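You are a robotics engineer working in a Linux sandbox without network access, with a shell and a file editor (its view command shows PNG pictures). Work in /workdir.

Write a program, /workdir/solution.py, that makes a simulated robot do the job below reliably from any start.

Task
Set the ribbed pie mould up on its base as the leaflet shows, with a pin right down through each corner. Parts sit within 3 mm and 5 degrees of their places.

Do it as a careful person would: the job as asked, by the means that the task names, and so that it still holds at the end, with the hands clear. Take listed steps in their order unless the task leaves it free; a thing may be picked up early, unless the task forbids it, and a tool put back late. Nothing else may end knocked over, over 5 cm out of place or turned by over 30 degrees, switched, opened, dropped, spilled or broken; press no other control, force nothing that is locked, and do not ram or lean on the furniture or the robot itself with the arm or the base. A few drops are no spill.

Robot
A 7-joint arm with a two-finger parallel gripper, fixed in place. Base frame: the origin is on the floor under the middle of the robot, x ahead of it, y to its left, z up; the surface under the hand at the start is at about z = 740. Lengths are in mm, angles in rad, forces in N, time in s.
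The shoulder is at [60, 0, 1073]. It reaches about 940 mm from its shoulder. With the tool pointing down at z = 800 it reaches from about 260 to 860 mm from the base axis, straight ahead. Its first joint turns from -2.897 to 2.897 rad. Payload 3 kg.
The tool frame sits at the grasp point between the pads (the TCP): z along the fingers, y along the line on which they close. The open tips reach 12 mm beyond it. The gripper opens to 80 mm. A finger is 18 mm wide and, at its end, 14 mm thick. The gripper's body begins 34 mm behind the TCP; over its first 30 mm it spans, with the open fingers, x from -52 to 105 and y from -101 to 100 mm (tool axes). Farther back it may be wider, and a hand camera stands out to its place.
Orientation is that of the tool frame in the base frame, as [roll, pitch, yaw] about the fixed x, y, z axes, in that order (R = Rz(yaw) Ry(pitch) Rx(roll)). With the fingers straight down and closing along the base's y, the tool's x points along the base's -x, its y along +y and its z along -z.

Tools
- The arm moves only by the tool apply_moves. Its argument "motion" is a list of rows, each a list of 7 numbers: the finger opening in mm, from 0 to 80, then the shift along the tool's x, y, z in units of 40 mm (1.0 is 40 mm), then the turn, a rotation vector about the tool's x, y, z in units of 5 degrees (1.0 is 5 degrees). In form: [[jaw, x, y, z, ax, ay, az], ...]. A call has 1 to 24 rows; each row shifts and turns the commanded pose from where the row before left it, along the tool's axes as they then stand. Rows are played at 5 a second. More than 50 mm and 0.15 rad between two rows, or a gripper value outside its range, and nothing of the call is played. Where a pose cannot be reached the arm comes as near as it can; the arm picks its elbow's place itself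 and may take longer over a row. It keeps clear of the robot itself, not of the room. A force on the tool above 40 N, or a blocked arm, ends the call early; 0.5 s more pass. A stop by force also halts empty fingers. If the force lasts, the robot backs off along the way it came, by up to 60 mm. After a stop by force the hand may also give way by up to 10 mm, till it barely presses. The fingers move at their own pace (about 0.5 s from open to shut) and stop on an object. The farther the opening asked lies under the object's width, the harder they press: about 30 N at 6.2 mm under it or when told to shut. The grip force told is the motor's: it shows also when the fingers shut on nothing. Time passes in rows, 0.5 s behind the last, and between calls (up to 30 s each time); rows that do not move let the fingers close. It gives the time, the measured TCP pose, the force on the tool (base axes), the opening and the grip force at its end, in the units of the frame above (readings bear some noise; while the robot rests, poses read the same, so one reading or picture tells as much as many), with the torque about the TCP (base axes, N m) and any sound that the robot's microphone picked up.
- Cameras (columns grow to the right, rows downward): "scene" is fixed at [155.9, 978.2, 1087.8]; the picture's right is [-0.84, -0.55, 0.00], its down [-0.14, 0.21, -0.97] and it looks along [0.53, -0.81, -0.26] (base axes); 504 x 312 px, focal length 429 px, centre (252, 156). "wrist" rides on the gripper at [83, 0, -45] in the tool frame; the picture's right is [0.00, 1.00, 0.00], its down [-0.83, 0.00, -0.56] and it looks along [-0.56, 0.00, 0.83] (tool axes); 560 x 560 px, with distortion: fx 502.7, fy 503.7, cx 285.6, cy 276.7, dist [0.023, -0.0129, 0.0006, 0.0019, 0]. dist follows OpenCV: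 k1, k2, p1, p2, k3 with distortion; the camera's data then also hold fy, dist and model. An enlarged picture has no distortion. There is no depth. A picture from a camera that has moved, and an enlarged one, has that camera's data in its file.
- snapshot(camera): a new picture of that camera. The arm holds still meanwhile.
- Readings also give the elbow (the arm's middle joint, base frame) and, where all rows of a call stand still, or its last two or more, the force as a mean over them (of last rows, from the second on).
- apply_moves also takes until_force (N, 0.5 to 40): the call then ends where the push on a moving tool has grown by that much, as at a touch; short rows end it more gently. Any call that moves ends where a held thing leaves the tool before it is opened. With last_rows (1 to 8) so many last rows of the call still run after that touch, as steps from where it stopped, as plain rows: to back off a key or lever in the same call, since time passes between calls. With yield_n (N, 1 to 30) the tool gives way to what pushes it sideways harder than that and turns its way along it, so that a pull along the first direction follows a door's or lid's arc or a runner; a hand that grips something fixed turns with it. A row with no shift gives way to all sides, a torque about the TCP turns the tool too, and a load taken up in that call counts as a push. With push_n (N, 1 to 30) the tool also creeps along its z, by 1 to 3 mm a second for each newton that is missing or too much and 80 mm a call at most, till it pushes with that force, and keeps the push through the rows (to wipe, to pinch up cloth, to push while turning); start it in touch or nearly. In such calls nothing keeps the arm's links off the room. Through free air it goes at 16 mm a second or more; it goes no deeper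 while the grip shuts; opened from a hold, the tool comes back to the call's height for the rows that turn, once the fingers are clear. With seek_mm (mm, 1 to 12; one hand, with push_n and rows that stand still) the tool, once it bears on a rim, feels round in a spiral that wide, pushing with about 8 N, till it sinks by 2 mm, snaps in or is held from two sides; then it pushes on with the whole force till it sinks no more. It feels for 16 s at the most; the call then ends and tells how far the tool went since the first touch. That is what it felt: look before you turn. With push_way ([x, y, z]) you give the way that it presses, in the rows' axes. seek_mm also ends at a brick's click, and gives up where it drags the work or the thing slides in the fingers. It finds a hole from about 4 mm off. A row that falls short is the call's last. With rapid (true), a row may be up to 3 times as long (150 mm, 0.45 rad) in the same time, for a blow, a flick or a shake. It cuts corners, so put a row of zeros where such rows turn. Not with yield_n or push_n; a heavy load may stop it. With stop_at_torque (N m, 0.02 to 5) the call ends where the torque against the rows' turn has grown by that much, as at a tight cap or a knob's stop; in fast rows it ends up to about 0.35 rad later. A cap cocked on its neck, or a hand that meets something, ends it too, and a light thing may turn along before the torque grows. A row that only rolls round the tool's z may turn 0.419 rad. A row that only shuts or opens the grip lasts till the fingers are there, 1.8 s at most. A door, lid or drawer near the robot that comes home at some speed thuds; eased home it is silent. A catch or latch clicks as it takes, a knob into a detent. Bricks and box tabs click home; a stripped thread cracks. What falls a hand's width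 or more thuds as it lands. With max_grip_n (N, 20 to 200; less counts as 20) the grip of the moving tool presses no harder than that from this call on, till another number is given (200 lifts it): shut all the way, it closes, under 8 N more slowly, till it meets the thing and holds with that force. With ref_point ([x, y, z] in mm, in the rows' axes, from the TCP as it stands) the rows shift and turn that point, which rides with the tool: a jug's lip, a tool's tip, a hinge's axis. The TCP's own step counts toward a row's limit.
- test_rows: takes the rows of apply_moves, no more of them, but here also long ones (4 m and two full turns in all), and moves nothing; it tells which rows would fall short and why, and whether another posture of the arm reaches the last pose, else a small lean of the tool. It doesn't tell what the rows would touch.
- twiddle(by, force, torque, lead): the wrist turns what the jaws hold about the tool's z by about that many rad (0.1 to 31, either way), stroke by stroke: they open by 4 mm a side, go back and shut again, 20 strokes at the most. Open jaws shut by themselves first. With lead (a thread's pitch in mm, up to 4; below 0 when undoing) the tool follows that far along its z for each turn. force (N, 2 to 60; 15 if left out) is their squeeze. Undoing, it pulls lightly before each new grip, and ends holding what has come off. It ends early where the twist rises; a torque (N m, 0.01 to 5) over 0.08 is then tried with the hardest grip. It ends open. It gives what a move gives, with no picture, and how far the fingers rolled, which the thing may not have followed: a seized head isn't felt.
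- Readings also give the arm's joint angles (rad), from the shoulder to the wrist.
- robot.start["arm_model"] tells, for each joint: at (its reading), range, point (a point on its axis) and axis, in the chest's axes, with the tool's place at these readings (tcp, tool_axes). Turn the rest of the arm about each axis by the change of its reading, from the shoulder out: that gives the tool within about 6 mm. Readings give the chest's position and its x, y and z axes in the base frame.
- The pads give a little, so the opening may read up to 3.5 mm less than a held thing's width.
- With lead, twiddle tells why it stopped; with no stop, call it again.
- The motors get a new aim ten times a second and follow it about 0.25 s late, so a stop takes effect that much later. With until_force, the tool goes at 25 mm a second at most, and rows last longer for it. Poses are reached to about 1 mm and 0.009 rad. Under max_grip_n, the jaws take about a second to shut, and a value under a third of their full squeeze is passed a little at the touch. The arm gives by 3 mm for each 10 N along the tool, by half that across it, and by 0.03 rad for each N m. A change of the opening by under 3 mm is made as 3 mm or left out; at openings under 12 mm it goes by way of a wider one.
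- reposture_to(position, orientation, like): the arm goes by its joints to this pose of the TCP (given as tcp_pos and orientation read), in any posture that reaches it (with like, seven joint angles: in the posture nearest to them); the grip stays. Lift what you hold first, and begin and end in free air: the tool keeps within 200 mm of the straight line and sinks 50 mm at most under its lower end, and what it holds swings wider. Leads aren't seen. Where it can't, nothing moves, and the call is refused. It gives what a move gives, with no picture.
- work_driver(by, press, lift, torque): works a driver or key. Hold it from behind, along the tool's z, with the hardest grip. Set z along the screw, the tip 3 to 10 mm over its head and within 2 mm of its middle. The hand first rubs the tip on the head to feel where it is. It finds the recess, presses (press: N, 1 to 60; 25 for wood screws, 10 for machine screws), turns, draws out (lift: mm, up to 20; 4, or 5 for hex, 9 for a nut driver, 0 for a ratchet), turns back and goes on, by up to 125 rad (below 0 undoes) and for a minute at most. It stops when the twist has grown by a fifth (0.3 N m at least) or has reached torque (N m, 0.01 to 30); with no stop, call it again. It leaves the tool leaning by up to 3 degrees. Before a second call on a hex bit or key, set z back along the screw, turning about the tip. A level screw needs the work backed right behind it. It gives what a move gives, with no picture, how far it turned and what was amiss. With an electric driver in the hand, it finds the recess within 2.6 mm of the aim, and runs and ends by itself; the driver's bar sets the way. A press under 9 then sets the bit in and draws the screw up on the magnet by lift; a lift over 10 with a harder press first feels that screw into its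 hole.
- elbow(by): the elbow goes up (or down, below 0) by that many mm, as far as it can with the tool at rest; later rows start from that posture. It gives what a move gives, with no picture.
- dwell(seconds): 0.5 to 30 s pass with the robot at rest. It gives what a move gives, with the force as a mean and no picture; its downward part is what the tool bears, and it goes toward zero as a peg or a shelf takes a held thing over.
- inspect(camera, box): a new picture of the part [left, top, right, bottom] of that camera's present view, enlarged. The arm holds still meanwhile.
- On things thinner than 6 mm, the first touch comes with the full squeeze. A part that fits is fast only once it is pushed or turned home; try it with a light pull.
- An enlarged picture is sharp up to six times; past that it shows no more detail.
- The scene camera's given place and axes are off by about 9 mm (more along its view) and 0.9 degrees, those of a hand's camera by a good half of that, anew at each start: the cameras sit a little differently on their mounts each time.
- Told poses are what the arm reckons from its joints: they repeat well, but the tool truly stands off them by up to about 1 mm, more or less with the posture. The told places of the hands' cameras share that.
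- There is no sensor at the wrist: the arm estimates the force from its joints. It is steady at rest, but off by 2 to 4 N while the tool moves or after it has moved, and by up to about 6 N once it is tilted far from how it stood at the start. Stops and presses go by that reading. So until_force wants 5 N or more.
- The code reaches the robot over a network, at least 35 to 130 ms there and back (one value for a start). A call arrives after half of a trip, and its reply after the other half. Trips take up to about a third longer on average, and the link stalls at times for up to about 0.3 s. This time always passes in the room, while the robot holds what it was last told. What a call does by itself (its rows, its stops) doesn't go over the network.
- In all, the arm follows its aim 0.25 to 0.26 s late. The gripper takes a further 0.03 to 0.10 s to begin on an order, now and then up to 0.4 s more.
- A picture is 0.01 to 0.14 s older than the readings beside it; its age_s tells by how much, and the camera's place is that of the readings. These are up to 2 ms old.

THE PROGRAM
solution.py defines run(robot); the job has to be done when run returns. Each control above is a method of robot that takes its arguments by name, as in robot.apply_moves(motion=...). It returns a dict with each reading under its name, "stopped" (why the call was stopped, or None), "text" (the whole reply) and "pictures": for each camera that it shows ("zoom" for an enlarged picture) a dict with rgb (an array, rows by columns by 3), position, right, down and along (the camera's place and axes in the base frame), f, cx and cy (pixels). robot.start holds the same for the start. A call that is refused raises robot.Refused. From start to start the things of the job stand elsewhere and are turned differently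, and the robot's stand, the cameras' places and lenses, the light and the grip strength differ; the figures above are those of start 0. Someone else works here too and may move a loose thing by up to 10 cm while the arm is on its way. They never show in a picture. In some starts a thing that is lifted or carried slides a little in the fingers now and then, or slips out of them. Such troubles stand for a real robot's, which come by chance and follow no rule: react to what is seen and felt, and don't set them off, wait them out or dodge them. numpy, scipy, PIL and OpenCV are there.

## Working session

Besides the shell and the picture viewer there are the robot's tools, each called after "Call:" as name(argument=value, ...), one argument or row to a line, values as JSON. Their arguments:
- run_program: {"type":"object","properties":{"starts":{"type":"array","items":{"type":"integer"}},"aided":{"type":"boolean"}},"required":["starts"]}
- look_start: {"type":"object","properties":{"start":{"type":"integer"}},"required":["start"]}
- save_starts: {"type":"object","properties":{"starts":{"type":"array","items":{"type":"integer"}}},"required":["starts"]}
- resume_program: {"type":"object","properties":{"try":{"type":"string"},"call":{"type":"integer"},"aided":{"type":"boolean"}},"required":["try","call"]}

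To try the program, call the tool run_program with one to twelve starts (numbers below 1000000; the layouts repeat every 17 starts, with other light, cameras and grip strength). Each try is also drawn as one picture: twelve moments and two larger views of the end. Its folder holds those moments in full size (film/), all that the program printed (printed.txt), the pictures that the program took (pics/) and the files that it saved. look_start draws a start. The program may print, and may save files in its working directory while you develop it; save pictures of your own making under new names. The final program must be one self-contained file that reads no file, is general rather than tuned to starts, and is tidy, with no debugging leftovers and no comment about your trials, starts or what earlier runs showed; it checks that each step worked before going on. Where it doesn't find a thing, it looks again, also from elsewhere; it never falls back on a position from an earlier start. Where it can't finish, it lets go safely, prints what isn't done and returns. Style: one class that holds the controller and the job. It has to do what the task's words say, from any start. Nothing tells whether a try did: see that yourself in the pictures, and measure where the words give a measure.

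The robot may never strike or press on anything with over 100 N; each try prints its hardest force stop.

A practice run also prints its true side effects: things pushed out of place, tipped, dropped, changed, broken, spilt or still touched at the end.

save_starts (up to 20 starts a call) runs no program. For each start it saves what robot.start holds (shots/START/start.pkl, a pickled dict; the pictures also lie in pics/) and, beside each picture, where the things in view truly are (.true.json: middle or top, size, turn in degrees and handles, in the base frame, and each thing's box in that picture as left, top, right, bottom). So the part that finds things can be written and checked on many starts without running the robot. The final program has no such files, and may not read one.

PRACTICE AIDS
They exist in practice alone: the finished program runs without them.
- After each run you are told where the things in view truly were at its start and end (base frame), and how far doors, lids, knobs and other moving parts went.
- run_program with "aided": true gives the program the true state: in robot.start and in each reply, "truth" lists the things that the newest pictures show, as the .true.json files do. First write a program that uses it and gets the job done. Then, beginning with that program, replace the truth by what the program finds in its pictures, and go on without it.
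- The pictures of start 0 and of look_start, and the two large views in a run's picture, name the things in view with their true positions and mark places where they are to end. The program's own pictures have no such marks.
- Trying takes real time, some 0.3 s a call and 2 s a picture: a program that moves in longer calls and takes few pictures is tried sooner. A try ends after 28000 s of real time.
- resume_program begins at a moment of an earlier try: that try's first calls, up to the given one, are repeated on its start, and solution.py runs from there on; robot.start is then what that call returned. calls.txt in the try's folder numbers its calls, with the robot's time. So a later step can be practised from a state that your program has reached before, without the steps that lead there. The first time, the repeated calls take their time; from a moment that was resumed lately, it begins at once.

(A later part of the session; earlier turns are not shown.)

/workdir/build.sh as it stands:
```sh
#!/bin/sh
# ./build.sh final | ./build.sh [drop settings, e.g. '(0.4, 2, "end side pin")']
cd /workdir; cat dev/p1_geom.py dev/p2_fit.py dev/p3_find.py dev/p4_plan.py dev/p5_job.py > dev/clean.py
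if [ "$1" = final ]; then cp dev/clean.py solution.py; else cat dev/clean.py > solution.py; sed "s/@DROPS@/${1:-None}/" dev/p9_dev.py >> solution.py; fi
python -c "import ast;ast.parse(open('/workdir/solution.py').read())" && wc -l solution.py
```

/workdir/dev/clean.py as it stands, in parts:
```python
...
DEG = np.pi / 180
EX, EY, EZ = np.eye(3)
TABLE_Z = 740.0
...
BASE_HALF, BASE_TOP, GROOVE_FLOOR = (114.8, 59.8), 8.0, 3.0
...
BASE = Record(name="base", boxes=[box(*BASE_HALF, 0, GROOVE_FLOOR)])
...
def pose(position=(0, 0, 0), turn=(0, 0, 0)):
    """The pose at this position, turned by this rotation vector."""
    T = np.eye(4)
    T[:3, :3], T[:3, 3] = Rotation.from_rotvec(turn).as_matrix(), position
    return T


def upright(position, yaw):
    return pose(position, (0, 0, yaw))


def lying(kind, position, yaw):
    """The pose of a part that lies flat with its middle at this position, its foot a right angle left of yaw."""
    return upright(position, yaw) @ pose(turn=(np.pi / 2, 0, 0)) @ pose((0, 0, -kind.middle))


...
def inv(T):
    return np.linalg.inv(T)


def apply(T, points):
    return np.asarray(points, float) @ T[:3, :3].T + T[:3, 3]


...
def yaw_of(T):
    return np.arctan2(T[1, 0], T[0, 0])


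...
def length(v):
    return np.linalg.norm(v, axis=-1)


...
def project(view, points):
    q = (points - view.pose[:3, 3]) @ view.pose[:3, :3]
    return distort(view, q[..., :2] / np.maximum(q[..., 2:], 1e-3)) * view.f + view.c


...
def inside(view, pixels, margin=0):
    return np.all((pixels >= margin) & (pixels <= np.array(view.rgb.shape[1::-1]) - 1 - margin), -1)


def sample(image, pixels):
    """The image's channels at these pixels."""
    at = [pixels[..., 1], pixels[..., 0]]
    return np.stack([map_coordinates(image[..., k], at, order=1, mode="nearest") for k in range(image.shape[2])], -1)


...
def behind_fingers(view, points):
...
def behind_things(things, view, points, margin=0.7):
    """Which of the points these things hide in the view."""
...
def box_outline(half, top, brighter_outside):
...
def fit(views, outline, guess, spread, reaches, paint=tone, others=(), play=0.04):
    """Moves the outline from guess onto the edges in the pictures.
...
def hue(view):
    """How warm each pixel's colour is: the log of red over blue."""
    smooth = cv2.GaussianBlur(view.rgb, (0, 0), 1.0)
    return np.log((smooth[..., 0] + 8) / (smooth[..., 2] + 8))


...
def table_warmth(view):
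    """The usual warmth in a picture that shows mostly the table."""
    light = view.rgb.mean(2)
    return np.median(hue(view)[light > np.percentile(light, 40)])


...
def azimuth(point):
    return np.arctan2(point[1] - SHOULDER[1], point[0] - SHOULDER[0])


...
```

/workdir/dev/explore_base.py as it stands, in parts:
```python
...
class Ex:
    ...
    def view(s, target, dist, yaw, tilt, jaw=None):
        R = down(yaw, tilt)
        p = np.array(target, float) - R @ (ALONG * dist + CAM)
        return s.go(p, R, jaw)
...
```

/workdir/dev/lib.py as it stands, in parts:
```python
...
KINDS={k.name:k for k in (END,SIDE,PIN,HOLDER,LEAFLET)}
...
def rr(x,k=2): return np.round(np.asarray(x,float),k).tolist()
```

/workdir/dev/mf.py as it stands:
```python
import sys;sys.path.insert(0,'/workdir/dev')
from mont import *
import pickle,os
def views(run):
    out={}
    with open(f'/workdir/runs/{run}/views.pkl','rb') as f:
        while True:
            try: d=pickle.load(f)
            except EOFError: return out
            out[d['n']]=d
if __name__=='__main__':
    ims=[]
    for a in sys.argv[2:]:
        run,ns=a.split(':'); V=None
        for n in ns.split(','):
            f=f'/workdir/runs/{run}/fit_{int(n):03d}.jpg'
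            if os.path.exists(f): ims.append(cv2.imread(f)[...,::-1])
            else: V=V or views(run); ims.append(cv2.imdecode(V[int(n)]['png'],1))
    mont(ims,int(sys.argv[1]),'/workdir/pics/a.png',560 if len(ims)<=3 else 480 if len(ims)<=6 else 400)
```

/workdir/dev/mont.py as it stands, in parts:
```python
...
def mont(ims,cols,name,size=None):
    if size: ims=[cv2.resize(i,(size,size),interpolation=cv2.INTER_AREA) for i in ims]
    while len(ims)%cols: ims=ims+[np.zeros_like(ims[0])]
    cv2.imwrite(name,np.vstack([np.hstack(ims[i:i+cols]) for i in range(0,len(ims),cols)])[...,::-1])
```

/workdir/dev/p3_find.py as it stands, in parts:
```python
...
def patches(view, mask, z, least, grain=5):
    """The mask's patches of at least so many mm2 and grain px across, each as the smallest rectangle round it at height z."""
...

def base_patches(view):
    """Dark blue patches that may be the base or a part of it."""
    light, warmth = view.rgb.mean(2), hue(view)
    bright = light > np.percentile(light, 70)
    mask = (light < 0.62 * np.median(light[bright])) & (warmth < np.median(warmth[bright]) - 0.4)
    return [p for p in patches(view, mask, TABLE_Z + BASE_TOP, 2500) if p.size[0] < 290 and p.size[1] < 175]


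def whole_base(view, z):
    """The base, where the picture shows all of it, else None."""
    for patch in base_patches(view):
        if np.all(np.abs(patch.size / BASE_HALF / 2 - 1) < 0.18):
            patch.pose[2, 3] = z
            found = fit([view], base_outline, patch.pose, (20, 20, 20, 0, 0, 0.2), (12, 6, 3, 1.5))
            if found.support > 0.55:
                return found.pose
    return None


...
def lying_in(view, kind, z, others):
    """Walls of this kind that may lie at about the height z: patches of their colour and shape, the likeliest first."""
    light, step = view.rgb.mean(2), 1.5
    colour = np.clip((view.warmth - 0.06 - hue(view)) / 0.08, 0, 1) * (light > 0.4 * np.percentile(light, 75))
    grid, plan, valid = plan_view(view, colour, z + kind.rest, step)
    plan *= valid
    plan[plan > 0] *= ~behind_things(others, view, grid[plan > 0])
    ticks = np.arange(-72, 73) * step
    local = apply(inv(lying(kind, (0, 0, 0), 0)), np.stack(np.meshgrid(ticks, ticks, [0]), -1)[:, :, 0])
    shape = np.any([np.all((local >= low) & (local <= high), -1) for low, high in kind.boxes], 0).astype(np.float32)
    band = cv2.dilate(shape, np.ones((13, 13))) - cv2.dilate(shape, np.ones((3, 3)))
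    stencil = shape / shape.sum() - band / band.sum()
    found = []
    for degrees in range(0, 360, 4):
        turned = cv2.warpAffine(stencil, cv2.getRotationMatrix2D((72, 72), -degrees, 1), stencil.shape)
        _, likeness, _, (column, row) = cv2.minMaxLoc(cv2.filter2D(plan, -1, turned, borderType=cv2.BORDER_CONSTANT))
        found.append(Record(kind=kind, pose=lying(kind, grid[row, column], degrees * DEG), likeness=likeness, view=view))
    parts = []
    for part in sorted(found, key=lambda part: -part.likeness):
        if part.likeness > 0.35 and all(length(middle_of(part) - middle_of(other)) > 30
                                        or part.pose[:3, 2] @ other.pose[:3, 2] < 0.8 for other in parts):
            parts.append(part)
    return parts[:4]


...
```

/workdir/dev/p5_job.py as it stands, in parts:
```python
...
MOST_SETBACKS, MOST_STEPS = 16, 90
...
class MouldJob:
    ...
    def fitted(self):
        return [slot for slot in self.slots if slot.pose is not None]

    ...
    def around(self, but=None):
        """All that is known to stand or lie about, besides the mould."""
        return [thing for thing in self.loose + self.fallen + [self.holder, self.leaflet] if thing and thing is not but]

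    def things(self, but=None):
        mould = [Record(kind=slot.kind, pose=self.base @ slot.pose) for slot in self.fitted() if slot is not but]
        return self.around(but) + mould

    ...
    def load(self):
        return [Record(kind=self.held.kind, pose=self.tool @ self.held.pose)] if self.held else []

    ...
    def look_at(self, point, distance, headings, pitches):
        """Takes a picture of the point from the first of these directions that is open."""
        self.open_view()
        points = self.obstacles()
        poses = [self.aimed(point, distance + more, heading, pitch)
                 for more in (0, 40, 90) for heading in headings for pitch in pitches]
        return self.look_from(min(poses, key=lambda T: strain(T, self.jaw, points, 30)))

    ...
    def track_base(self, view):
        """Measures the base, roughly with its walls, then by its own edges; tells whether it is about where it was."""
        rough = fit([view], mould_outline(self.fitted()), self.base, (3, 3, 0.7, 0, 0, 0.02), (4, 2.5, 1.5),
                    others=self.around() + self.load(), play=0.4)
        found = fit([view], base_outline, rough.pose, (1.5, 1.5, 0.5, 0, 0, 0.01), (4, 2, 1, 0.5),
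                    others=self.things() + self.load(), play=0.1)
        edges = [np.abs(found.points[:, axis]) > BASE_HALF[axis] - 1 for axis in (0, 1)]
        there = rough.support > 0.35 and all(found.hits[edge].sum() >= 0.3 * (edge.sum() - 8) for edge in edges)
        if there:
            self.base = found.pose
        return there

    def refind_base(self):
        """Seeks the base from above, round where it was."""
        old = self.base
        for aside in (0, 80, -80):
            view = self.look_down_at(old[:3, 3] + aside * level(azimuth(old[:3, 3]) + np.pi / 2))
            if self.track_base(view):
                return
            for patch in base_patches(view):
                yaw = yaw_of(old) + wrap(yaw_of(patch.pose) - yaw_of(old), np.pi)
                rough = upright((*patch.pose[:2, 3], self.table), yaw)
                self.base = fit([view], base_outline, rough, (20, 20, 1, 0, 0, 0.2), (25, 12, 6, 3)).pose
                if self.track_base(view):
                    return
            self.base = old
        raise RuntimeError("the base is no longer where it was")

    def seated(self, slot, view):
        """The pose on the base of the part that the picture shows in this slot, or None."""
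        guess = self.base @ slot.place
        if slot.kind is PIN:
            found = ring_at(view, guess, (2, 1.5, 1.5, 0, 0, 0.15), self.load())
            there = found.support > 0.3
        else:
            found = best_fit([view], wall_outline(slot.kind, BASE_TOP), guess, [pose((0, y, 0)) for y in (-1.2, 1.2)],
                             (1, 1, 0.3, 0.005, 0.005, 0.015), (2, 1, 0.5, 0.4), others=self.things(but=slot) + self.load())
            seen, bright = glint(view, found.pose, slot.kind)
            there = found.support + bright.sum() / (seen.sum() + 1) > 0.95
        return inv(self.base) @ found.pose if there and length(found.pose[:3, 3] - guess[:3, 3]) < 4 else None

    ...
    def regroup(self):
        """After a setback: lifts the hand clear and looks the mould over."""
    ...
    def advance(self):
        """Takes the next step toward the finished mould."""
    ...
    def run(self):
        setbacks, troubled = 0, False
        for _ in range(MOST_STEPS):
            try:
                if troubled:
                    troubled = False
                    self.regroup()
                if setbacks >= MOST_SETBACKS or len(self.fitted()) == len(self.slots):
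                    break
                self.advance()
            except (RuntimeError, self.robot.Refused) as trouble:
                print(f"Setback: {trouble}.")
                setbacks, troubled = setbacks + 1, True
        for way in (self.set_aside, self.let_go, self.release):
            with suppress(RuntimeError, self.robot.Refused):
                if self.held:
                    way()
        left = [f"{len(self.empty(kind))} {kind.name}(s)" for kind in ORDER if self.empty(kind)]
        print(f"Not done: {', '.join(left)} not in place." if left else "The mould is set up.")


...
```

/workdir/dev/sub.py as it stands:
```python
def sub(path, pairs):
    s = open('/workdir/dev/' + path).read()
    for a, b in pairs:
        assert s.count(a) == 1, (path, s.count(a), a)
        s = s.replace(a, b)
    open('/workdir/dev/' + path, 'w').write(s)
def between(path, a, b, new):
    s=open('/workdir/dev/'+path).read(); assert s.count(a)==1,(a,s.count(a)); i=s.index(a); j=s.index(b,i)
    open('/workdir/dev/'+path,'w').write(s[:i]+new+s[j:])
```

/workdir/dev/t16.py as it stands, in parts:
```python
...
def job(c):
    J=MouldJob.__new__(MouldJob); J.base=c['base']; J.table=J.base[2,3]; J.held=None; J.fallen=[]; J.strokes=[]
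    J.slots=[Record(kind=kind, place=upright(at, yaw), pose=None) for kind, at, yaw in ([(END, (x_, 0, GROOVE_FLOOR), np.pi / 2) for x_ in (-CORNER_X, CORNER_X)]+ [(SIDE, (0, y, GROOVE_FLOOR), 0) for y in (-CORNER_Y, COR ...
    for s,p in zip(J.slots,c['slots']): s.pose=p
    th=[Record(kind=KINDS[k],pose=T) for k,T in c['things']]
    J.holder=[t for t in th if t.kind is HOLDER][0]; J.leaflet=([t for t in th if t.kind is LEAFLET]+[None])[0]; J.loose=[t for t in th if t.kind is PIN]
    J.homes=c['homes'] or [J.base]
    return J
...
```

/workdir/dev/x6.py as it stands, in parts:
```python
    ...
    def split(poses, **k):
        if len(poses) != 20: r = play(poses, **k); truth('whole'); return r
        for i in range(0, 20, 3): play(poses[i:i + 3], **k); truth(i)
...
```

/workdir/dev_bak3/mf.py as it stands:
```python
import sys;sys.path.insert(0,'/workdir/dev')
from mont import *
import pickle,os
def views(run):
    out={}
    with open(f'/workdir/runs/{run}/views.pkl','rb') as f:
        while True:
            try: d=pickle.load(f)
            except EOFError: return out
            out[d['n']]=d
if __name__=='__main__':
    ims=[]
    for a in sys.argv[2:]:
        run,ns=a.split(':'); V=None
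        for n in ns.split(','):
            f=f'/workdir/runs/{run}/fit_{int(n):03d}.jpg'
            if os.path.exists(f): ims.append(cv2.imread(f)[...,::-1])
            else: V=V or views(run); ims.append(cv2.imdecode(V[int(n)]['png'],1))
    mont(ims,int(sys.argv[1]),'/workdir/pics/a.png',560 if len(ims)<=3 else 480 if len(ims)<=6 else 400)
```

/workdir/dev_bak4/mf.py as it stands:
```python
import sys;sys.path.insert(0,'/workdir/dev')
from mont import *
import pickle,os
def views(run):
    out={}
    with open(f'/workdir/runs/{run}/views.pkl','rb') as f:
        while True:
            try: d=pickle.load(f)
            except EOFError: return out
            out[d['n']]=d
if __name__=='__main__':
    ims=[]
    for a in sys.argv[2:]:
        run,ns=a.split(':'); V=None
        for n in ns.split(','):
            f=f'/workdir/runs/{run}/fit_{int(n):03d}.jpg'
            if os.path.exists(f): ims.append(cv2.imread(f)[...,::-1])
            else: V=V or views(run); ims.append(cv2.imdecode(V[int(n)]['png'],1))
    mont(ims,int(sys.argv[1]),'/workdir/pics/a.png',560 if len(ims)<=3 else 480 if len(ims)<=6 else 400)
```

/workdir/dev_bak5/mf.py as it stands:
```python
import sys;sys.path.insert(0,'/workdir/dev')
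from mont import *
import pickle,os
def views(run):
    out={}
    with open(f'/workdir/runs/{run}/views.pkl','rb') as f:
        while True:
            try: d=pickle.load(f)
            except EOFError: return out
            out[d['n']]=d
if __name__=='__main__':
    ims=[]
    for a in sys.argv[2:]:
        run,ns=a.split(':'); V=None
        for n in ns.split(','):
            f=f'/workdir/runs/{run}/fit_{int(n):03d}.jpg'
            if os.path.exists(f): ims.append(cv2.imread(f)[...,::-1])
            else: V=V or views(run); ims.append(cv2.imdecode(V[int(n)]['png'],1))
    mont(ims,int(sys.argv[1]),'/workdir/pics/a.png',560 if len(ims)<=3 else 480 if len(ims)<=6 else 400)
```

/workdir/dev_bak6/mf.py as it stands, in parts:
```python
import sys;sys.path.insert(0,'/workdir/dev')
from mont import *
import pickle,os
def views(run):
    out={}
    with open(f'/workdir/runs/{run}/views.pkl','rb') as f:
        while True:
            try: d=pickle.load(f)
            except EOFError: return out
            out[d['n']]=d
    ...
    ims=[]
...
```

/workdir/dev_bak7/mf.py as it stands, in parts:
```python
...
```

```bash
cd /workdir && ls runs | tail -40 && cat dev/t16.py | head -40 && cat dev/sub.py && grep -n "track_base" runs/045_start14/trace.txt | sed -n 1,60p
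```

```text
038_start5
038_start8
039_start8
040_start0
040_start10
040_start2
040_start5
040_start8
041_start11
041_start12
041_start14
041_start3
041_start4
041_start6
041_start7
041_start9
042_start12
042_start6
043_start0
043_start12
043_start2
043_start5
043_start6
043_start8
044_start0
044_start1
044_start10
044_start13
044_start15
044_start16
044_start3
044_start7
045_start1
045_start11
045_start14
045_start16
045_start2
045_start4
045_start5
045_start9
# offline: what rescue would do for the recorded landings; draws a plan of those named
from lib import *
exec(open('/workdir/dev/p5_job.py').read())
def job(c):
    J=MouldJob.__new__(MouldJob); J.base=c['base']; J.table=J.base[2,3]; J.held=None; J.fallen=[]; J.strokes=[]
    J.slots=[Record(kind=kind, place=upright(at, yaw), pose=None) for kind, at, yaw in ([(END, (x_, 0, GROOVE_FLOOR), np.pi / 2) for x_ in (-CORNER_X, CORNER_X)]+ [(SIDE, (0, y, GROOVE_FLOOR), 0) for y in (-CORNER_Y, CORNER_Y)]+ [(PIN, (x_, y, GROOVE_FLOOR + PIN_LENGTH), 0) for x_ in (-CORNER_X, CORNER_X) for y in (-CORNER_Y, CORNER_Y)])]
    for s,p in zip(J.slots,c['slots']): s.pose=p
    th=[Record(kind=KINDS[k],pose=T) for k,T in c['things']]
    J.holder=[t for t in th if t.kind is HOLDER][0]; J.leaflet=([t for t in th if t.kind is LEAFLET]+[None])[0]; J.loose=[t for t in th if t.kind is PIN]
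    J.homes=c['homes'] or [J.base]
    return J
def px(p): return np.int32(np.c_[(750-p[:,1])*0.5,(1100-p[:,0])*0.5])
if __name__=='__main__':
  ims=[]
  for c in pickle.load(open('landings.pkl','rb')):
    if sys.argv[1:] and c['name'] not in sys.argv[1:]: continue
    J=job(c); part=Record(kind=PIN,pose=c['pin']); J.fallen=[part]; out=[]; t=time.time()
    im=np.full((420,480,3),255,np.uint8)
    for q in px(J.obstacles(but=part)): cv2.circle(im,tuple(q),1,(90,90,90),-1)
    for q in px(np.array([T[:3,3] for T in J.homes])): cv2.circle(im,tuple(q),4,(0,160,0),1)
    for r in J.ramps(PIN,but=part): cv2.circle(im,tuple(px(r.pose[None,:3,3])[0]),2,(0,0,255),-1)
    cv2.circle(im,tuple(px(SHOULDER[None])[0]),400,(200,200,200)); cv2.putText(im,c['name'],(5,15),0,0.5,(0,0,0))
    for k in range(7):
        a,b=px(apply(part.pose,[(0,0,0),(0,0,-77)])); col=(255,0,0) if k==0 else (255,160,0); cv2.line(im,tuple(a),tuple(b),col,2); cv2.circle(im,tuple(a),5,col,2)
        if J.plan_lift(part): out.append('LIFT'); break
        b=J.best_stroke(part,J.rake_strokes)
        if not b: out.append('NONE'); break
        J.strokes.append(b); part=Record(kind=PIN,pose=b.end); part.pose[2,3]=J.floor(b.end[:3,3])[2]+2.2; J.fallen=[part]; out.append('s')
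    print(c['name'],''.join(out),rr(time.time()-t,0),end=' | '); ims.append(im)
  if sys.argv[1:]: cv2.imwrite('/workdir/pics/a.png',np.vstack([np.hstack((ims+[ims[0]*0]*2)[i:i+3]) for i in range(0,len(ims),3)])[...,::-1])
def sub(path, pairs):
    s = open('/workdir/dev/' + path).read()
    for a, b in pairs:
        assert s.count(a) == 1, (path, s.count(a), a)
        s = s.replace(a, b)
    open('/workdir/dev/' + path, 'w').write(s)
def between(path, a, b, new):
    s=open('/workdir/dev/'+path).read(); assert s.count(a)==1,(a,s.count(a)); i=s.index(a); j=s.index(b,i)
    open('/workdir/dev/'+path,'w').write(s[:i]+new+s[j:])
104:   fit track_base v22 mould_outline sup 1.00 n 79 d [0.03, -0.59, -0.61] [0.0, 0.0, 0.09] eff 0.8
105:   fit track_base v22 box_outline sup 1.00 n 80 d [-0.07, -0.27, -0.62] [0.0, 0.0, -0.08] eff 1.6
111:   fit track_base v23 mould_outline sup 0.96 n 49 d [-0.37, -0.85, -0.04] [0.0, 0.0, 0.01] eff 0.1
112:   fit track_base v23 box_outline sup 1.00 n 49 d [-0.03, -0.08, -0.06] [0.0, 0.0, -0.04] eff 0.0
134:   fit track_base v24 mould_outline sup 0.90 n 393 d [-0.11, 1.8, 0.78] [0.0, 0.0, -0.11] eff 1.6
135:   fit track_base v24 box_outline sup 0.99 n 148 d [0.67, 0.01, 0.19] [0.0, 0.0, 0.1] eff 0.4
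168:   fit track_base v29 mould_outline sup 0.96 n 79 d [0.23, 0.85, -0.34] [0.0, 0.0, -0.01] eff 0.3
169:   fit track_base v29 box_outline sup 0.97 n 79 d [0.03, 0.11, -0.22] [0.0, 0.0, -0.01] eff 0.2
175:   fit track_base v30 mould_outline sup 0.94 n 50 d [-0.07, -0.56, 0.3] [0.0, 0.0, -0.12] eff 0.2
176:   fit track_base v30 box_outline sup 1.00 n 50 d [-0.08, -0.23, 0.45] [0.0, 0.0, 0.07] eff 0.9
198:   fit track_base v31 mould_outline sup 0.89 n 617 d [-0.21, -0.22, -0.16] [0.0, 0.0, 0.08] eff 0.1
199:   fit track_base v31 box_outline sup 1.00 n 130 d [-0.04, -0.06, -0.07] [0.0, 0.0, -0.02] eff 0.0
231:   fit track_base v36 mould_outline sup 0.75 n 282 d [0.6, -0.05, 0.47] [0.0, 0.0, -0.07] eff 0.5
232:   fit track_base v36 box_outline sup 0.99 n 47 d [0.0, -0.26, 0.1] [0.0, 0.0, 0.07] eff 0.1
238:   fit track_base v37 mould_outline sup 0.85 n 95 d [0.09, 0.05, 0.21] [0.0, 0.0, -0.1] eff 0.1
239:   fit track_base v37 box_outline sup 0.96 n 26 d [-0.0, 0.05, -0.0] [0.0, 0.0, 0.2] eff 0.1
261:   fit track_base v38 mould_outline sup 0.76 n 715 d [-0.63, 0.35, -0.39] [0.0, 0.0, 0.02] eff 0.4
262:   fit track_base v38 box_outline sup 0.99 n 77 d [0.0, -0.13, -0.01] [0.0, 0.0, -0.1] eff 0.0
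291:   fit track_base v41 mould_outline sup 0.76 n 711 d [-0.16, 0.16, -0.2] [0.0, 0.0, 0.02] eff 0.1
292:   fit track_base v41 box_outline sup 0.99 n 77 d [-0.01, 0.01, -0.04] [0.0, 0.0, 0.0] eff 0.0
331:   fit track_base v47 mould_outline sup 0.76 n 340 d [0.63, -0.38, 0.32] [0.0, 0.0, -0.02] eff 0.3
332:   fit track_base v47 box_outline sup 1.00 n 5 d [-0.0, 0.05, 0.0] [0.0, 0.0, 0.02] eff 0.0
338:   fit track_base v48 mould_outline sup 0.83 n 127 d [-0.0, 0.03, 0.08] [0.0, 0.0, 0.02] eff 0.0
339:   fit track_base v48 box_outline sup 1.00 n 3 d [-0.0, -0.02, -0.0] [0.0, 0.0, -0.0] eff 0.0
361:   fit track_base v49 mould_outline sup 0.75 n 840 d [-0.54, 0.23, -0.0] [0.0, 0.0, 0.1] eff 0.0
362:   fit track_base v49 box_outline sup 0.97 n 67 d [-0.02, -0.05, -0.13] [0.0, 0.0, -0.16] eff 0.1
405:   fit track_base v54 mould_outline sup 0.03 n 378 d [-0.4, -0.93, -0.01] [0.0, 0.0, -0.21] eff 0.1
406:   fit track_base v54 box_outline sup 0.01 n 24 d [0.0, -0.09, 0.0] [0.0, 0.0, -0.02] eff 0.0
411:   fit track_base v55 mould_outline sup 0.05 n 907 d [0.41, 1.41, -0.02] [0.0, 0.0, 0.48] eff 0.4
412:   fit track_base v55 box_outline sup 0.01 n 139 d [-0.01, -0.21, 0.0] [0.0, 0.0, -0.05] eff 0.0
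414:   fit track_base v55 mould_outline sup 0.55 n 349 d [0.14, 0.03, -0.02] [0.0, 0.0, 0.06] eff 0.0
415:   fit track_base v55 box_outline sup 0.81 n 74 d [-0.08, -0.04, -0.0] [0.0, 0.0, -0.06] eff 0.0
421:   fit track_base v56 mould_outline sup 0.40 n 657 d [0.04, 0.35, 0.22] [0.0, 0.0, -0.04] eff 0.1
422:   fit track_base v56 box_outline sup 0.77 n 74 d [0.08, 0.06, 0.07] [0.0, 0.0, 0.08] eff 0.0
428:   fit track_base v57 mould_outline sup 0.42 n 515 d [-0.31, -0.23, -0.04] [0.0, 0.0, -0.1] eff 0.0
429:   fit track_base v57 box_outline sup 0.78 n 77 d [0.05, -0.0, -0.06] [0.0, 0.0, 0.06] eff 0.0
443:   fit track_base v58 mould_outline sup 0.42 n 520 d [0.07, 0.12, 0.04] [0.0, 0.0, -0.08] eff 0.0
444:   fit track_base v58 box_outline sup 0.73 n 75 d [0.07, 0.01, -0.03] [0.0, 0.0, 0.08] eff 0.0
459:   fit track_base v59 mould_outline sup 0.42 n 504 d [-0.13, 0.08, 0.06] [0.0, 0.0, -0.07] eff 0.0
460:   fit track_base v59 box_outline sup 0.79 n 75 d [0.01, -0.02, 0.01] [0.0, 0.0, 0.09] eff 0.0
475:   fit track_base v60 mould_outline sup 0.33 n 905 d [0.52, -0.11, 0.38] [0.0, 0.0, 0.1] eff 0.3
476:   fit track_base v60 box_outline sup 0.67 n 139 d [0.04, 0.1, -0.13] [0.0, 0.0, -0.12] eff 0.1
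481:   fit track_base v61 mould_outline sup 0.33 n 909 d [-1.7, -0.29, 0.19] [0.0, 0.0, 0.23] eff 0.4
482:   fit track_base v61 box_outline sup 0.65 n 141 d [-0.65, 0.25, -0.04] [0.0, 0.0, -0.18] eff 0.3
484:   fit track_base v61 mould_outline sup 0.43 n 929 d [-0.27, -0.19, -0.65] [0.0, 0.0, -0.39] eff 1.0
485:   fit track_base v61 box_outline sup 0.58 n 142 d [0.26, -0.17, -0.15] [0.0, 0.0, 0.46] eff 0.8
489:   fit track_base v62 mould_outline sup 0.33 n 826 d [-0.09, -3.56, -0.28] [0.0, 0.0, -0.07] eff 1.6
490:   fit track_base v62 box_outline sup 0.91 n 67 d [0.1, -0.15, 0.01] [0.0, 0.0, 0.03] eff 0.0
495:   fit track_base v63 mould_outline sup 0.47 n 907 d [-1.33, 0.05, -0.1] [0.0, 0.0, -0.16] eff 0.2
496:   fit track_base v63 box_outline sup 0.69 n 143 d [0.41, 0.04, -0.14] [0.0, 0.0, 0.12] eff 0.2
500:   fit track_base v64 mould_outline sup 0.39 n 923 d [0.64, 1.1, 0.14] [0.0, 0.0, -0.29] eff 0.3
501:   fit track_base v64 box_outline sup 0.58 n 127 d [0.21, 2.43, 0.08] [0.0, 0.0, 0.31] eff 2.9
513:   fit track_base v65 mould_outline sup 0.32 n 851 d [-0.18, -1.19, 0.03] [0.0, 0.0, -0.53] eff 0.4
514:   fit track_base v65 box_outline sup 0.61 n 140 d [-0.19, -2.24, 0.25] [0.0, 0.0, 0.43] eff 3.0
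519:   fit track_base v66 mould_outline sup 0.42 n 848 d [-0.64, -2.05, -0.12] [0.0, 0.0, -0.84] eff 1.1
520:   fit track_base v66 box_outline sup 0.83 n 138 d [-0.01, -1.55, 0.05] [0.0, 0.0, 0.86] eff 3.3
524:   fit track_base v67 mould_outline sup 0.32 n 827 d [0.84, -3.03, 0.08] [0.0, 0.0, -0.38] eff 1.2
525:   fit track_base v67 box_outline sup 0.77 n 99 d [-0.08, -0.59, 0.02] [0.0, 0.0, 0.33] eff 0.5
530:   fit track_base v68 mould_outline sup 0.50 n 855 d [-0.46, 0.03, 0.57] [0.0, 0.0, -0.42] eff 0.8
531:   fit track_base v68 box_outline sup 0.69 n 110 d [0.2, -0.06, 0.0] [0.0, 0.0, 0.43] eff 0.6
```

```bash
cd /workdir && cat > dev/w16.py <<'E'
import re,glob,numpy as np
rows=[]
for f in sorted(glob.glob('/workdir/runs/0[34]*/trace.txt')):
    if '/045_' in f: continue
    t=open(f).read()
    for m in re.finditer(r'fit track_base v(\d+) mould_outline sup ([\d.]+) n (\d+).*\n.*box_outline sup ([\d.]+) n (\d+)',t):
        rows.append((f.split('/')[-2],int(m[1]),float(m[2]),int(m[3]),float(m[4]),int(m[5])))
a=np.array([r[2:] for r in rows]); print(len(a))
print(np.percentile(a[:,0],[0.2,1,2,5,10,50]),np.percentile(a[:,2],[0.2,1,2,5,10,50]))
for r in rows:
    if r[2]<0.55 or r[4]<0.7: print(r)
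E
python dev/w16.py
```

```text
1456
[0.5091 0.63   0.68   0.72   0.75   0.87  ] [0.0882 0.67   0.761  0.84   0.885  0.99  ]
('030_start1', 37, 0.73, 90, 0.0, 0)
('030_start1', 43, 0.69, 231, 0.07, 15)
('030_start2', 37, 0.78, 113, 0.67, 3)
('031_start2', 37, 0.83, 633, 0.68, 136)
('035_start2', 84, 0.52, 168, 1.0, 4)
('038_start1', 59, 0.74, 99, 0.0, 0)
('038_start10', 42, 0.64, 166, 0.56, 166)
('040_start2', 54, 0.51, 174, 1.0, 5)
('043_start6', 22, 0.76, 81, 0.6, 83)
('044_start10', 49, 0.36, 48, 0.09, 47)
('044_start10', 50, 0.39, 355, 0.17, 125)
('044_start10', 72, 0.53, 836, 0.34, 69)
('044_start10', 73, 0.57, 934, 0.67, 142)
('044_start10', 74, 0.5, 844, 0.39, 73)
('044_start10', 75, 0.56, 937, 0.66, 142)
('044_start10', 76, 0.59, 898, 0.66, 142)
('044_start10', 77, 0.83, 707, 0.42, 77)
('044_start10', 78, 0.76, 821, 0.66, 142)
('044_start10', 79, 0.79, 714, 0.46, 84)
('044_start10', 80, 0.77, 821, 0.68, 142)
('044_start10', 81, 0.82, 787, 0.67, 150)
```

```bash
cd /workdir && python dev/mf.py 3 044_start10:49,50,72,73,78,81 && grep -n -A3 "look v7[0-3] " runs/044_start10/trace.txt | cut -c1-200; tail -5 runs/044_start10/trace.txt
```

```text
560:  look v70 #270
561-   fit track_holder v70 box_outline sup 0.95 n 84 d [0.08, 0.02, 0.31] [0.0, 0.0, -0.1] eff 0.2
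562-  #271 t507.6 glide<take rows 3 [665.9, -136.4, 824.6] F [-0.3, 0.0, 0.9] op 23.9 q [-0.3, 0.6, 0.1, 1.9, -0.1, 0.6, -1.6]  
563:  look v71 #272
564-   fit track_holder v71 box_outline sup 0.99 n 42 d [0.28, 0.23, 0.04] [0.0, 0.0, -0.0] eff 0.0
565-  #273 t508.8 settle<settle rows 3 [665.9, -135.9, 824.5] F [0.2, 0.8, 1.8] op 23.9 q [-0.3, 0.6, 0.1, 1.9, -0.1, 0.6, -1.6]  
566-   settled [[0.16, -0.12, -0.1]]
--
578:  look v72 #280
579-   fit track_base v72 mould_outline sup 0.53 n 836 d [-0.49, -0.23, -0.21] [0.0, 0.0, -0.02] eff 0.1
580-   fit track_base v72 box_outline sup 0.34 n 69 d [-0.1, 0.61, -0.1] [0.0, 0.0, 0.1] eff 0.2
581-> refind_base
--
583:  look v73 #282
584-   fit track_base v73 mould_outline sup 0.57 n 934 d [-0.7, 0.27, -0.19] [0.0, 0.0, 0.04] eff 0.1
585-   fit track_base v73 box_outline sup 0.67 n 142 d [-0.14, 0.15, -0.15] [0.0, 0.0, 0.05] eff 0.1
586-  #283 t529.3 travel<look_from rows 13 [708.9, 104.9, 957.2] F [-0.9, 0.9, 2.6] op 80.2 q [-0.0, 0.5, 0.2, 1.8, -0.1, 0.9, -1.5]  
  seat [0.71, 0.04, -0.14] -0.06 tilt [0.0, 0.0]
  seat [0.04, -0.48, -0.16] 1.87 tilt [0.0, 0.0]
  seat [1.55, -0.22, 0.25] 0.63 tilt [0.0, 0.0]
SCORE 8/8 worst [1.2, 2.0, 2.0]
cpu 136
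```

View /workdir/pics/a.png

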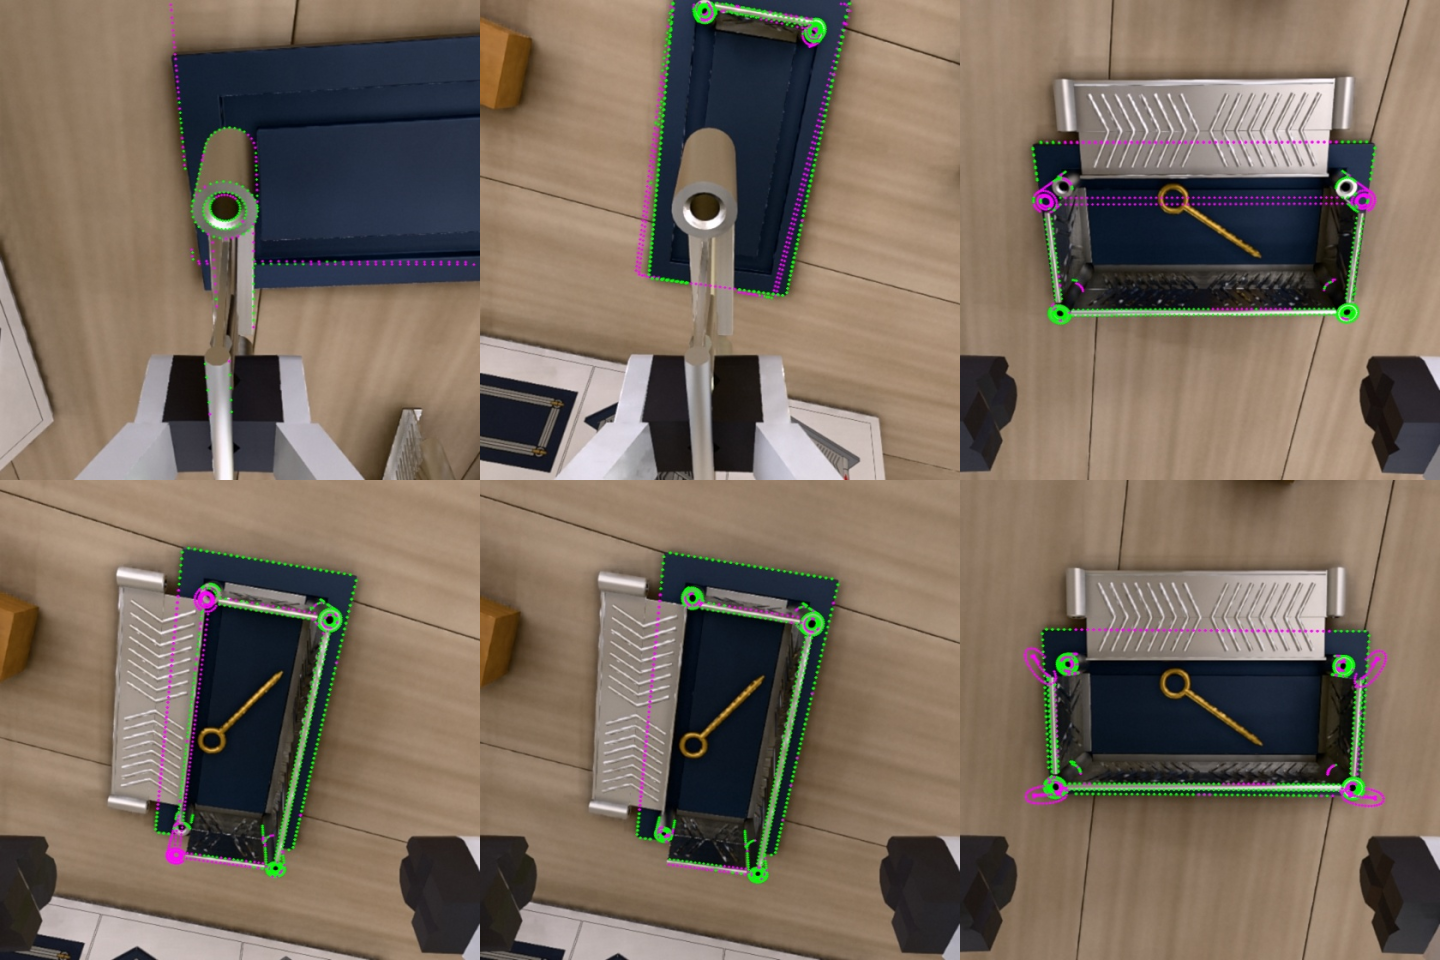

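```bash
cd /workdir && cat > dev/w17.py <<'E'
from t16 import *
from multiprocessing import Pool
def dark_blue(view):
    light, warmth = view.rgb.mean(2), hue(view)
    bright = light > np.percentile(light, 70)
    return (light < 0.62 * np.median(light[bright])) & (warmth < np.median(warmth[bright]) - 0.4)
def dark_blue2(view):
    return hue(view) < view.warmth - 0.6
def one(run):
    t=open(f'/workdir/runs/{run}/trace.txt').read(); V=load(run); out=[]
    w=table_warmth(V[2])
    for n in sorted({int(x) for x in re.findall(r'fit track_base v(\d+) mould',t)}):
        v=V[n]; v.warmth=w
        if not any(k=='pin holder' for k,_ in v.things): continue
        J=job(dict(base=v.base,slots=v.slots,things=v.things,homes=None))
        J.loose=[Record(kind=KINDS[k],pose=T) for k,T in v.things if k in('end','side','pin')]; J.tool=v.tool
        J.held=v.held and Record(kind=KINDS[v.held[0]],pose=v.held[1]); v.load=J.load()
        ok=J.track_base(v)
        pts=apply(J.base,box_outline(np.add(BASE_HALF,4),BASE_TOP,1)(apply(inv(J.base),v.pose[:3,3]))[:,0]); px_=project(v,pts)
        seen=inside(v,px_,3)&~behind_fingers(v,pts)&~behind_things(J.things()+J.load(),v,pts,3)
        r=[int((sample(m[...,None].astype(np.float32),px_[seen])>0.5).sum()) for m in (dark_blue(v),dark_blue2(v))]
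        pts=apply(J.base,box_outline(np.add(BASE_HALF,-8),BASE_TOP,1)(np.array([0,0,300.]))[:,0]); px_=project(v,pts)
        s2=inside(v,px_,3)&~behind_fingers(v,pts)&~behind_things(J.things()+J.load(),v,pts,3)
        r2=[rr((sample(m[...,None].astype(np.float32),px_[s2])>0.5).mean()) if s2.sum()>10 else 1 for m in (dark_blue(v),dark_blue2(v))]
        out.append((run,n,ok,int(seen.sum()),r,r2))
    return out
if __name__=='__main__':
    runs=[p.split('/')[-2] for p in sorted(glob.glob('/workdir/runs/04[1345]*/views.pkl'))]
    R=sum(Pool(4).map(one,runs),[]); print(len(R))
    pickle.dump(R,open('/tmp/r17.pkl','wb'))
    for r in R:
        if r[2] and max(r[4])>2 and (r[0] not in('045_start5','045_start14') or r[1]<62): print(r)
    print(np.percentile([r[5] for r in R if r[2] and not r[0].startswith('045')],[0,1,5,25,50],axis=0))
E
cd dev && nproc && time OMP_NUM_THREADS=1 python w17.py
```

```text
2
Still running in the background as job /tmp/bash_jobs.1000/c33eb8e4714f (pid 12853).
```

```bash
cat /tmp/bash_jobs.1000/c33eb8e4714f/stdout /tmp/bash_jobs.1000/c33eb8e4714f/stderr; ps aux --sort=-%cpu | head -8; free -m
```

```text
2
USER       PID %CPU %MEM    VSZ   RSS TTY      STAT START   TIME COMMAND
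root         1  0.4  0.3  67576 14952 ?        S<Ll 01:56   5:19 /process_api --firecracker-init --addr 0.0.0.0:2024 --max-ws-buffer-size 32768 --block-local-connections --log-vsock-port 5002 --control-vsock-port 5001 --listen-vsock-port 2024 --tcp-readiness-only --auth-required
root        51  0.0  0.0      0     0 ?        S    01:56   0:21 [kswapd0]
               total        used        free      shared  buff/cache   available
Mem:            3984         570        3498          13          79        3414
Swap:              0           0           0
```

```bash
kill -- -$(cat /tmp/bash_jobs.1000/c33eb8e4714f/pid); cd /workdir/dev && python - <<'E'
s=open('w17.py').read()
s=s.replace("V=load(run); out=[]\n    w=table_warmth(V[2])","D=_views(run); out=[]\n    def get(n):\n        v=Record(**D[n]); v.rgb=cv2.imdecode(v.png,1).astype(np.float32); return v\n    w=table_warmth(get(2))").replace("v=V[n];","v=get(n);").replace("Pool(4).map(one,runs)","map(one,runs)").replace("from t16 import *","from t16 import *\nfrom mf import views as _views")
open('w17.py','w').write(s)
E
time OMP_NUM_THREADS=1 python w17.py
```

```text
1332
('044_start7', 22, True, 174, [3, 1], [1.0, 1.0])
('045_start14', 56, True, 78, [29, 29], [0.45, 0.45])
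('045_start14', 57, True, 76, [29, 29], [0.41, 0.41])
('045_start14', 58, True, 76, [29, 29], [0.4, 0.4])
('045_start14', 59, True, 75, [29, 29], [0.44, 0.39])
('045_start4', 87, True, 71, [6, 0], [0.95, 0.95])
('045_start4', 93, True, 93, [3, 1], [1.0, 1.0])
('045_start4', 94, True, 90, [3, 3], [1.0, 1.0])
('045_start4', 107, True, 82, [6, 4], [1.0, 1.0])
[[0.17   0.23  ]
 [0.47   0.47  ]
 [0.9715 1.    ]
 [1.     1.    ]
 [1.     1.    ]]
real	2m10.933s
user	2m8.993s
sys	0m1.653s
```

```bash
cd /workdir && cp -r dev dev_bak8 && python - <<'E'
exec(open('/workdir/dev/sub.py').read())
between('p3_find.py','def base_patches(view):','def whole_base','''def dark_blue(view):
    """The mask of the pixels that have the base's colour."""
    light, warmth = view.rgb.mean(2), hue(view)
    bright = light > np.percentile(light, 70)
    return (light < 0.62 * np.median(light[bright])) & (warmth < np.median(warmth[bright]) - 0.4)


def base_patches(view):
    """Dark blue patches that may be the base or a part of it."""
    return [p for p in patches(view, dark_blue(view), TABLE_Z + BASE_TOP, 2500) if p.size[0] < 290 and p.size[1] < 175]


def blue_at(view, points, others):
    """Which of these points are in view and have the base's colour."""
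    pixels = project(view, points)
    shown = inside(view, pixels) & ~behind_fingers(view, points) & ~behind_things(others, view, points, 3)
    return shown & (sample(dark_blue(view)[..., None], pixels)[..., 0] > 0)


def blue_outside(view, T, others):
    """At how many points just outside a base at T the picture still shows the base's colour."""
    rim = box_outline(np.add(BASE_HALF, 4), BASE_TOP, 0)(apply(inv(T), view.pose[:3, 3]))
    return blue_at(view, apply(T, rim[:, 0]), others).sum()


def square_grid(count, step, z):
    ticks = np.arange(-count, count + 1) * step
    return np.stack(np.meshgrid(ticks, ticks, [z]), -1)[:, :, 0]


def overlays(plan, step, kind, T, angles):
    """For each angle (degrees), the best match in a plan with the shape of a part at T, turned so: (likeness, cell)."""
    local = apply(inv(T), square_grid(72, step, 0))
    shape = np.any([np.all((local >= low) & (local <= high), -1) for low, high in kind.boxes], 0).astype(np.float32)
    band = cv2.dilate(shape, np.ones((13, 13))) - cv2.dilate(shape, np.ones((3, 3)))
    stencil = shape / shape.sum() - band / band.sum()
    for degrees in angles:
        turned = cv2.warpAffine(stencil, cv2.getRotationMatrix2D((72, 72), -degrees, 1), stencil.shape)
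        _, likeness, _, (column, row) = cv2.minMaxLoc(cv2.filter2D(plan, -1, turned, borderType=cv2.BORDER_CONSTANT))
        yield likeness, (row, column), degrees * DEG


def base_near(views, T, others):
    """The likeliest pose of a base that was at T and may have been moved."""
    step = 2.2
    grid = square_grid(140, step, BASE_TOP)
    plan = np.float32(np.any([blue_at(view, apply(T, grid), others + view.load) for view in views], 0))
    _, cell, angle = max(overlays(plan, step, BASE, pose(-EZ), range(-90, 90, 3)))
    return fit(views, base_outline, T @ upright(grid[cell] * (1, 1, 0), angle), (5, 5, 0.5, 0, 0, 0.05), (8, 4, 2)).pose


''')
sub('p3_find.py',[('"""For each angle (degrees), the best match in a plan with the shape of a part at T, turned so: (likeness, cell)."""','"""Lays the shape of a part at T on a plan, turned by each angle (degrees); yields (likeness, cell, angle) at its best."""')])
between('p3_find.py','    ticks = np.arange(-72, 73) * step','    parts = []\n    for part in sorted(found','''    found = [Record(kind=kind, pose=lying(kind, grid[cell], angle), likeness=likeness, view=view)
             for likeness, cell, angle in overlays(plan, step, kind, lying(kind, (0, 0, 0), 0), range(0, 360, 4))]
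''')
sub('p5_job.py',[("""        there = rough.support > 0.35 and all(found.hits[edge].sum() >= 0.3 * (edge.sum() - 8) for edge in edges)
""","""        there = (rough.support > 0.35 and all(found.hits[edge].sum() >= 0.3 * (edge.sum() - 8) for edge in edges)
                 and blue_outside(view, found.pose, self.things() + self.load()) < 14)
"""),
("""                if troubled:
                    troubled = False
                    self.regroup()
                if setbacks >= MOST_SETBACKS or len(self.fitted()) == len(self.slots):
                    break
                self.advance()
            except (RuntimeError, self.robot.Refused) as trouble:
                print(f"Setback: {trouble}.")
                setbacks, troubled = setbacks + 1, True
""","""                if troubled:
                    troubled = False
                    self.regroup()
                if len(self.fitted()) == len(self.slots):
                    break
                self.advance()
            except (RuntimeError, self.robot.Refused) as trouble:
                print(f"Setback: {trouble}.")
                setbacks, troubled = setbacks + 1, True
                if setbacks > MOST_SETBACKS:
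                    break
""")])
between('p5_job.py','    def refind_base(self):','    def seated','''    def refind_base(self):
        """Seeks the base from above, round where it was.  Each picture is aimed at the best guess so far."""
        old, aim, views = self.base, self.base[:3, 3], []
        for turn in (0, 30, -30, 60, 0):
            views.append(self.look_at(aim, 390, [azimuth(aim) + turn * DEG], (14, 7, 0, -7)))
            self.base = base_near(views, old, self.around())
            if length(self.base[:3, 3] - aim) < 25 and self.track_base(views[-1]):
                return
            aim, self.base = self.base[:3, 3], old
        raise RuntimeError("the base is no longer where it was")

''')
E
sed -n '/    def run(self):/,$p' dev/p5_job.py; ./build.sh && python dev/names.py
cat > dev/w18.py <<'E'
from t16 import *
from mf import views as _views
ims=[]
for run,ns in (('045_start1',[48]),('045_start1',[49,50]),('045_start14',[55]),('045_start14',[55,61]),('044_start10',[50]),('044_start10',[73])):
    D=_views(run)
    def get(n):
        v=Record(**D[n]); v.rgb=cv2.imdecode(v.png,1).astype(np.float32); v.load=[Record(kind=KINDS[v.held[0]],pose=v.tool@v.held[1])] if v.held else []; return v
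    V=[get(n) for n in ns]; t=time.time()
    T=base_near(V,V[0].base,[Record(kind=KINDS[k],pose=P) for k,P in V[0].things])
    tr=[x for x in V[-1].truth if x['name']=='mould base'][0]
    print(run,ns,rr(T[:3,3]),rr(yaw_of(T)/DEG),tr['centre'],tr['yaw'],'old',rr(V[0].base[:3,3]),rr(time.time()-t))
E
cd dev && python w18.py
```

```text
    def run(self):
        setbacks, troubled = 0, False
        for _ in range(MOST_STEPS):
            try:
                if troubled:
                    troubled = False
                    self.regroup()
                if len(self.fitted()) == len(self.slots):
                    break
                self.advance()
            except (RuntimeError, self.robot.Refused) as trouble:
                print(f"Setback: {trouble}.")
                setbacks, troubled = setbacks + 1, True
                if setbacks > MOST_SETBACKS:
                    break
        for way in (self.set_aside, self.let_go, self.release):
            with suppress(RuntimeError, self.robot.Refused):
                if self.held:
                    way()
        left = [f"{len(self.empty(kind))} {kind.name}(s)" for kind in ORDER if self.empty(kind)]
        print(f"Not done: {', '.join(left)} not in place." if left else "The mould is set up.")


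def run(robot):
    MouldJob(robot).run()
2251 solution.py
undefined []
unused ['_', '__init__']
self undefined set() unused {'run', '__init__'}
long lines []
045_start1 [48] [646.47, 204.49, 739.48] 37.82 [619.0, 313.0, 744.0] -155.0 old [667.28, 397.14, 739.5] 0.42
045_start1 [49, 50] [626.64, 320.81, 739.54] 54.05 [619.0, 313.0, 744.0] -155.0 old [667.28, 397.14, 739.5] 0.61
045_start14 [55] [555.93, 164.84, 739.18] 113.8 [535.0, 156.0, 744.0] -66.0 old [583.06, 238.78, 739.16] 0.37
045_start14 [55, 61] [534.4, 155.02, 739.25] 113.87 [535.0, 156.0, 744.0] -66.0 old [583.06, 238.78, 739.16] 0.53
044_start10 [50] [694.28, 187.17, 738.44] 7.62 [695.0, 188.0, 744.0] -172.0 old [697.27, 178.36, 738.35] 0.45
044_start10 [73] [694.19, 187.22, 738.62] 7.6 [695.0, 188.0, 744.0] -172.0 old [695.08, 186.89, 739.09] 0.35
```

```bash
cd /workdir && python - <<'E'
exec(open('/workdir/dev/sub.py').read())
between('p3_find.py','def blue_at(view','def square_grid','''def blue_at(view, points, others):
    """For each point: 1 where the picture shows the base's colour, -1 where it shows another, 0 where it doesn't tell."""
    pixels = project(view, points)
    shown = inside(view, pixels) & ~behind_fingers(view, points) & ~behind_things(others, view, points, 3)
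    return shown * (2.0 * sample(dark_blue(view)[..., None], pixels)[..., 0] - 1)


def blue_outside(view, T, others):
    """At how many points just outside a base at T the picture still shows the base's colour."""
    rim = box_outline(np.add(BASE_HALF, 4), BASE_TOP, 0)(apply(inv(T), view.pose[:3, 3]))
    return (blue_at(view, apply(T, rim[:, 0]), others) > 0).sum()


''')
sub('p3_find.py',[("""    plan = np.float32(np.any([blue_at(view, apply(T, grid), others + view.load) for view in views], 0))
""","""    votes = np.array([blue_at(view, apply(T, grid), others + view.load) for view in views], np.float32)
    plan = np.where(votes.max(0) > 0, 1, 0.4 * votes.min(0))
""")])
s=open('dev/w18.py').read()
s+='''    grid=square_grid(140,2.2,BASE_TOP); votes=np.array([blue_at(v,apply(V[0].base,grid),[Record(kind=KINDS[k],pose=P) for k,P in V[0].things]+v.load) for v in V])
    plan=np.where(votes.max(0)>0,1,votes.min(0)); im=np.uint8(np.dstack([plan*127+128]*3))
    c=apply(inv(V[0].base)@T,[(-115,-60,0),(115,-60,0),(115,60,0),(-115,60,0)])[:,:2]/2.2+140; cv2.polylines(im,[np.int32(c)],True,(255,0,0)); ims+= [V[-1].rgb.astype(np.uint8),im]
mont(ims,4,'/workdir/pics/a.png',320)
'''
open('dev/w18.py','w').write(s)
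E
cd dev && python w18.py
```

```text
045_start1 [48] [785.23, 401.89, 739.5] -58.35 [619.0, 313.0, 744.0] -155.0 old [667.28, 397.14, 739.5] 0.42
045_start1 [49, 50] [705.42, 369.04, 739.47] 33.51 [619.0, 313.0, 744.0] -155.0 old [667.28, 397.14, 739.5] 0.6
045_start14 [55] [534.48, 155.33, 739.28] 113.83 [535.0, 156.0, 744.0] -66.0 old [583.06, 238.78, 739.16] 0.37
045_start14 [55, 61] [534.4, 155.02, 739.25] 113.87 [535.0, 156.0, 744.0] -66.0 old [583.06, 238.78, 739.16] 0.52
044_start10 [50] [694.29, 187.17, 738.43] 7.62 [695.0, 188.0, 744.0] -172.0 old [697.27, 178.36, 738.35] 0.45
044_start10 [73] [694.19, 187.22, 738.62] 7.6 [695.0, 188.0, 744.0] -172.0 old [695.08, 186.89, 739.09] 0.36
```

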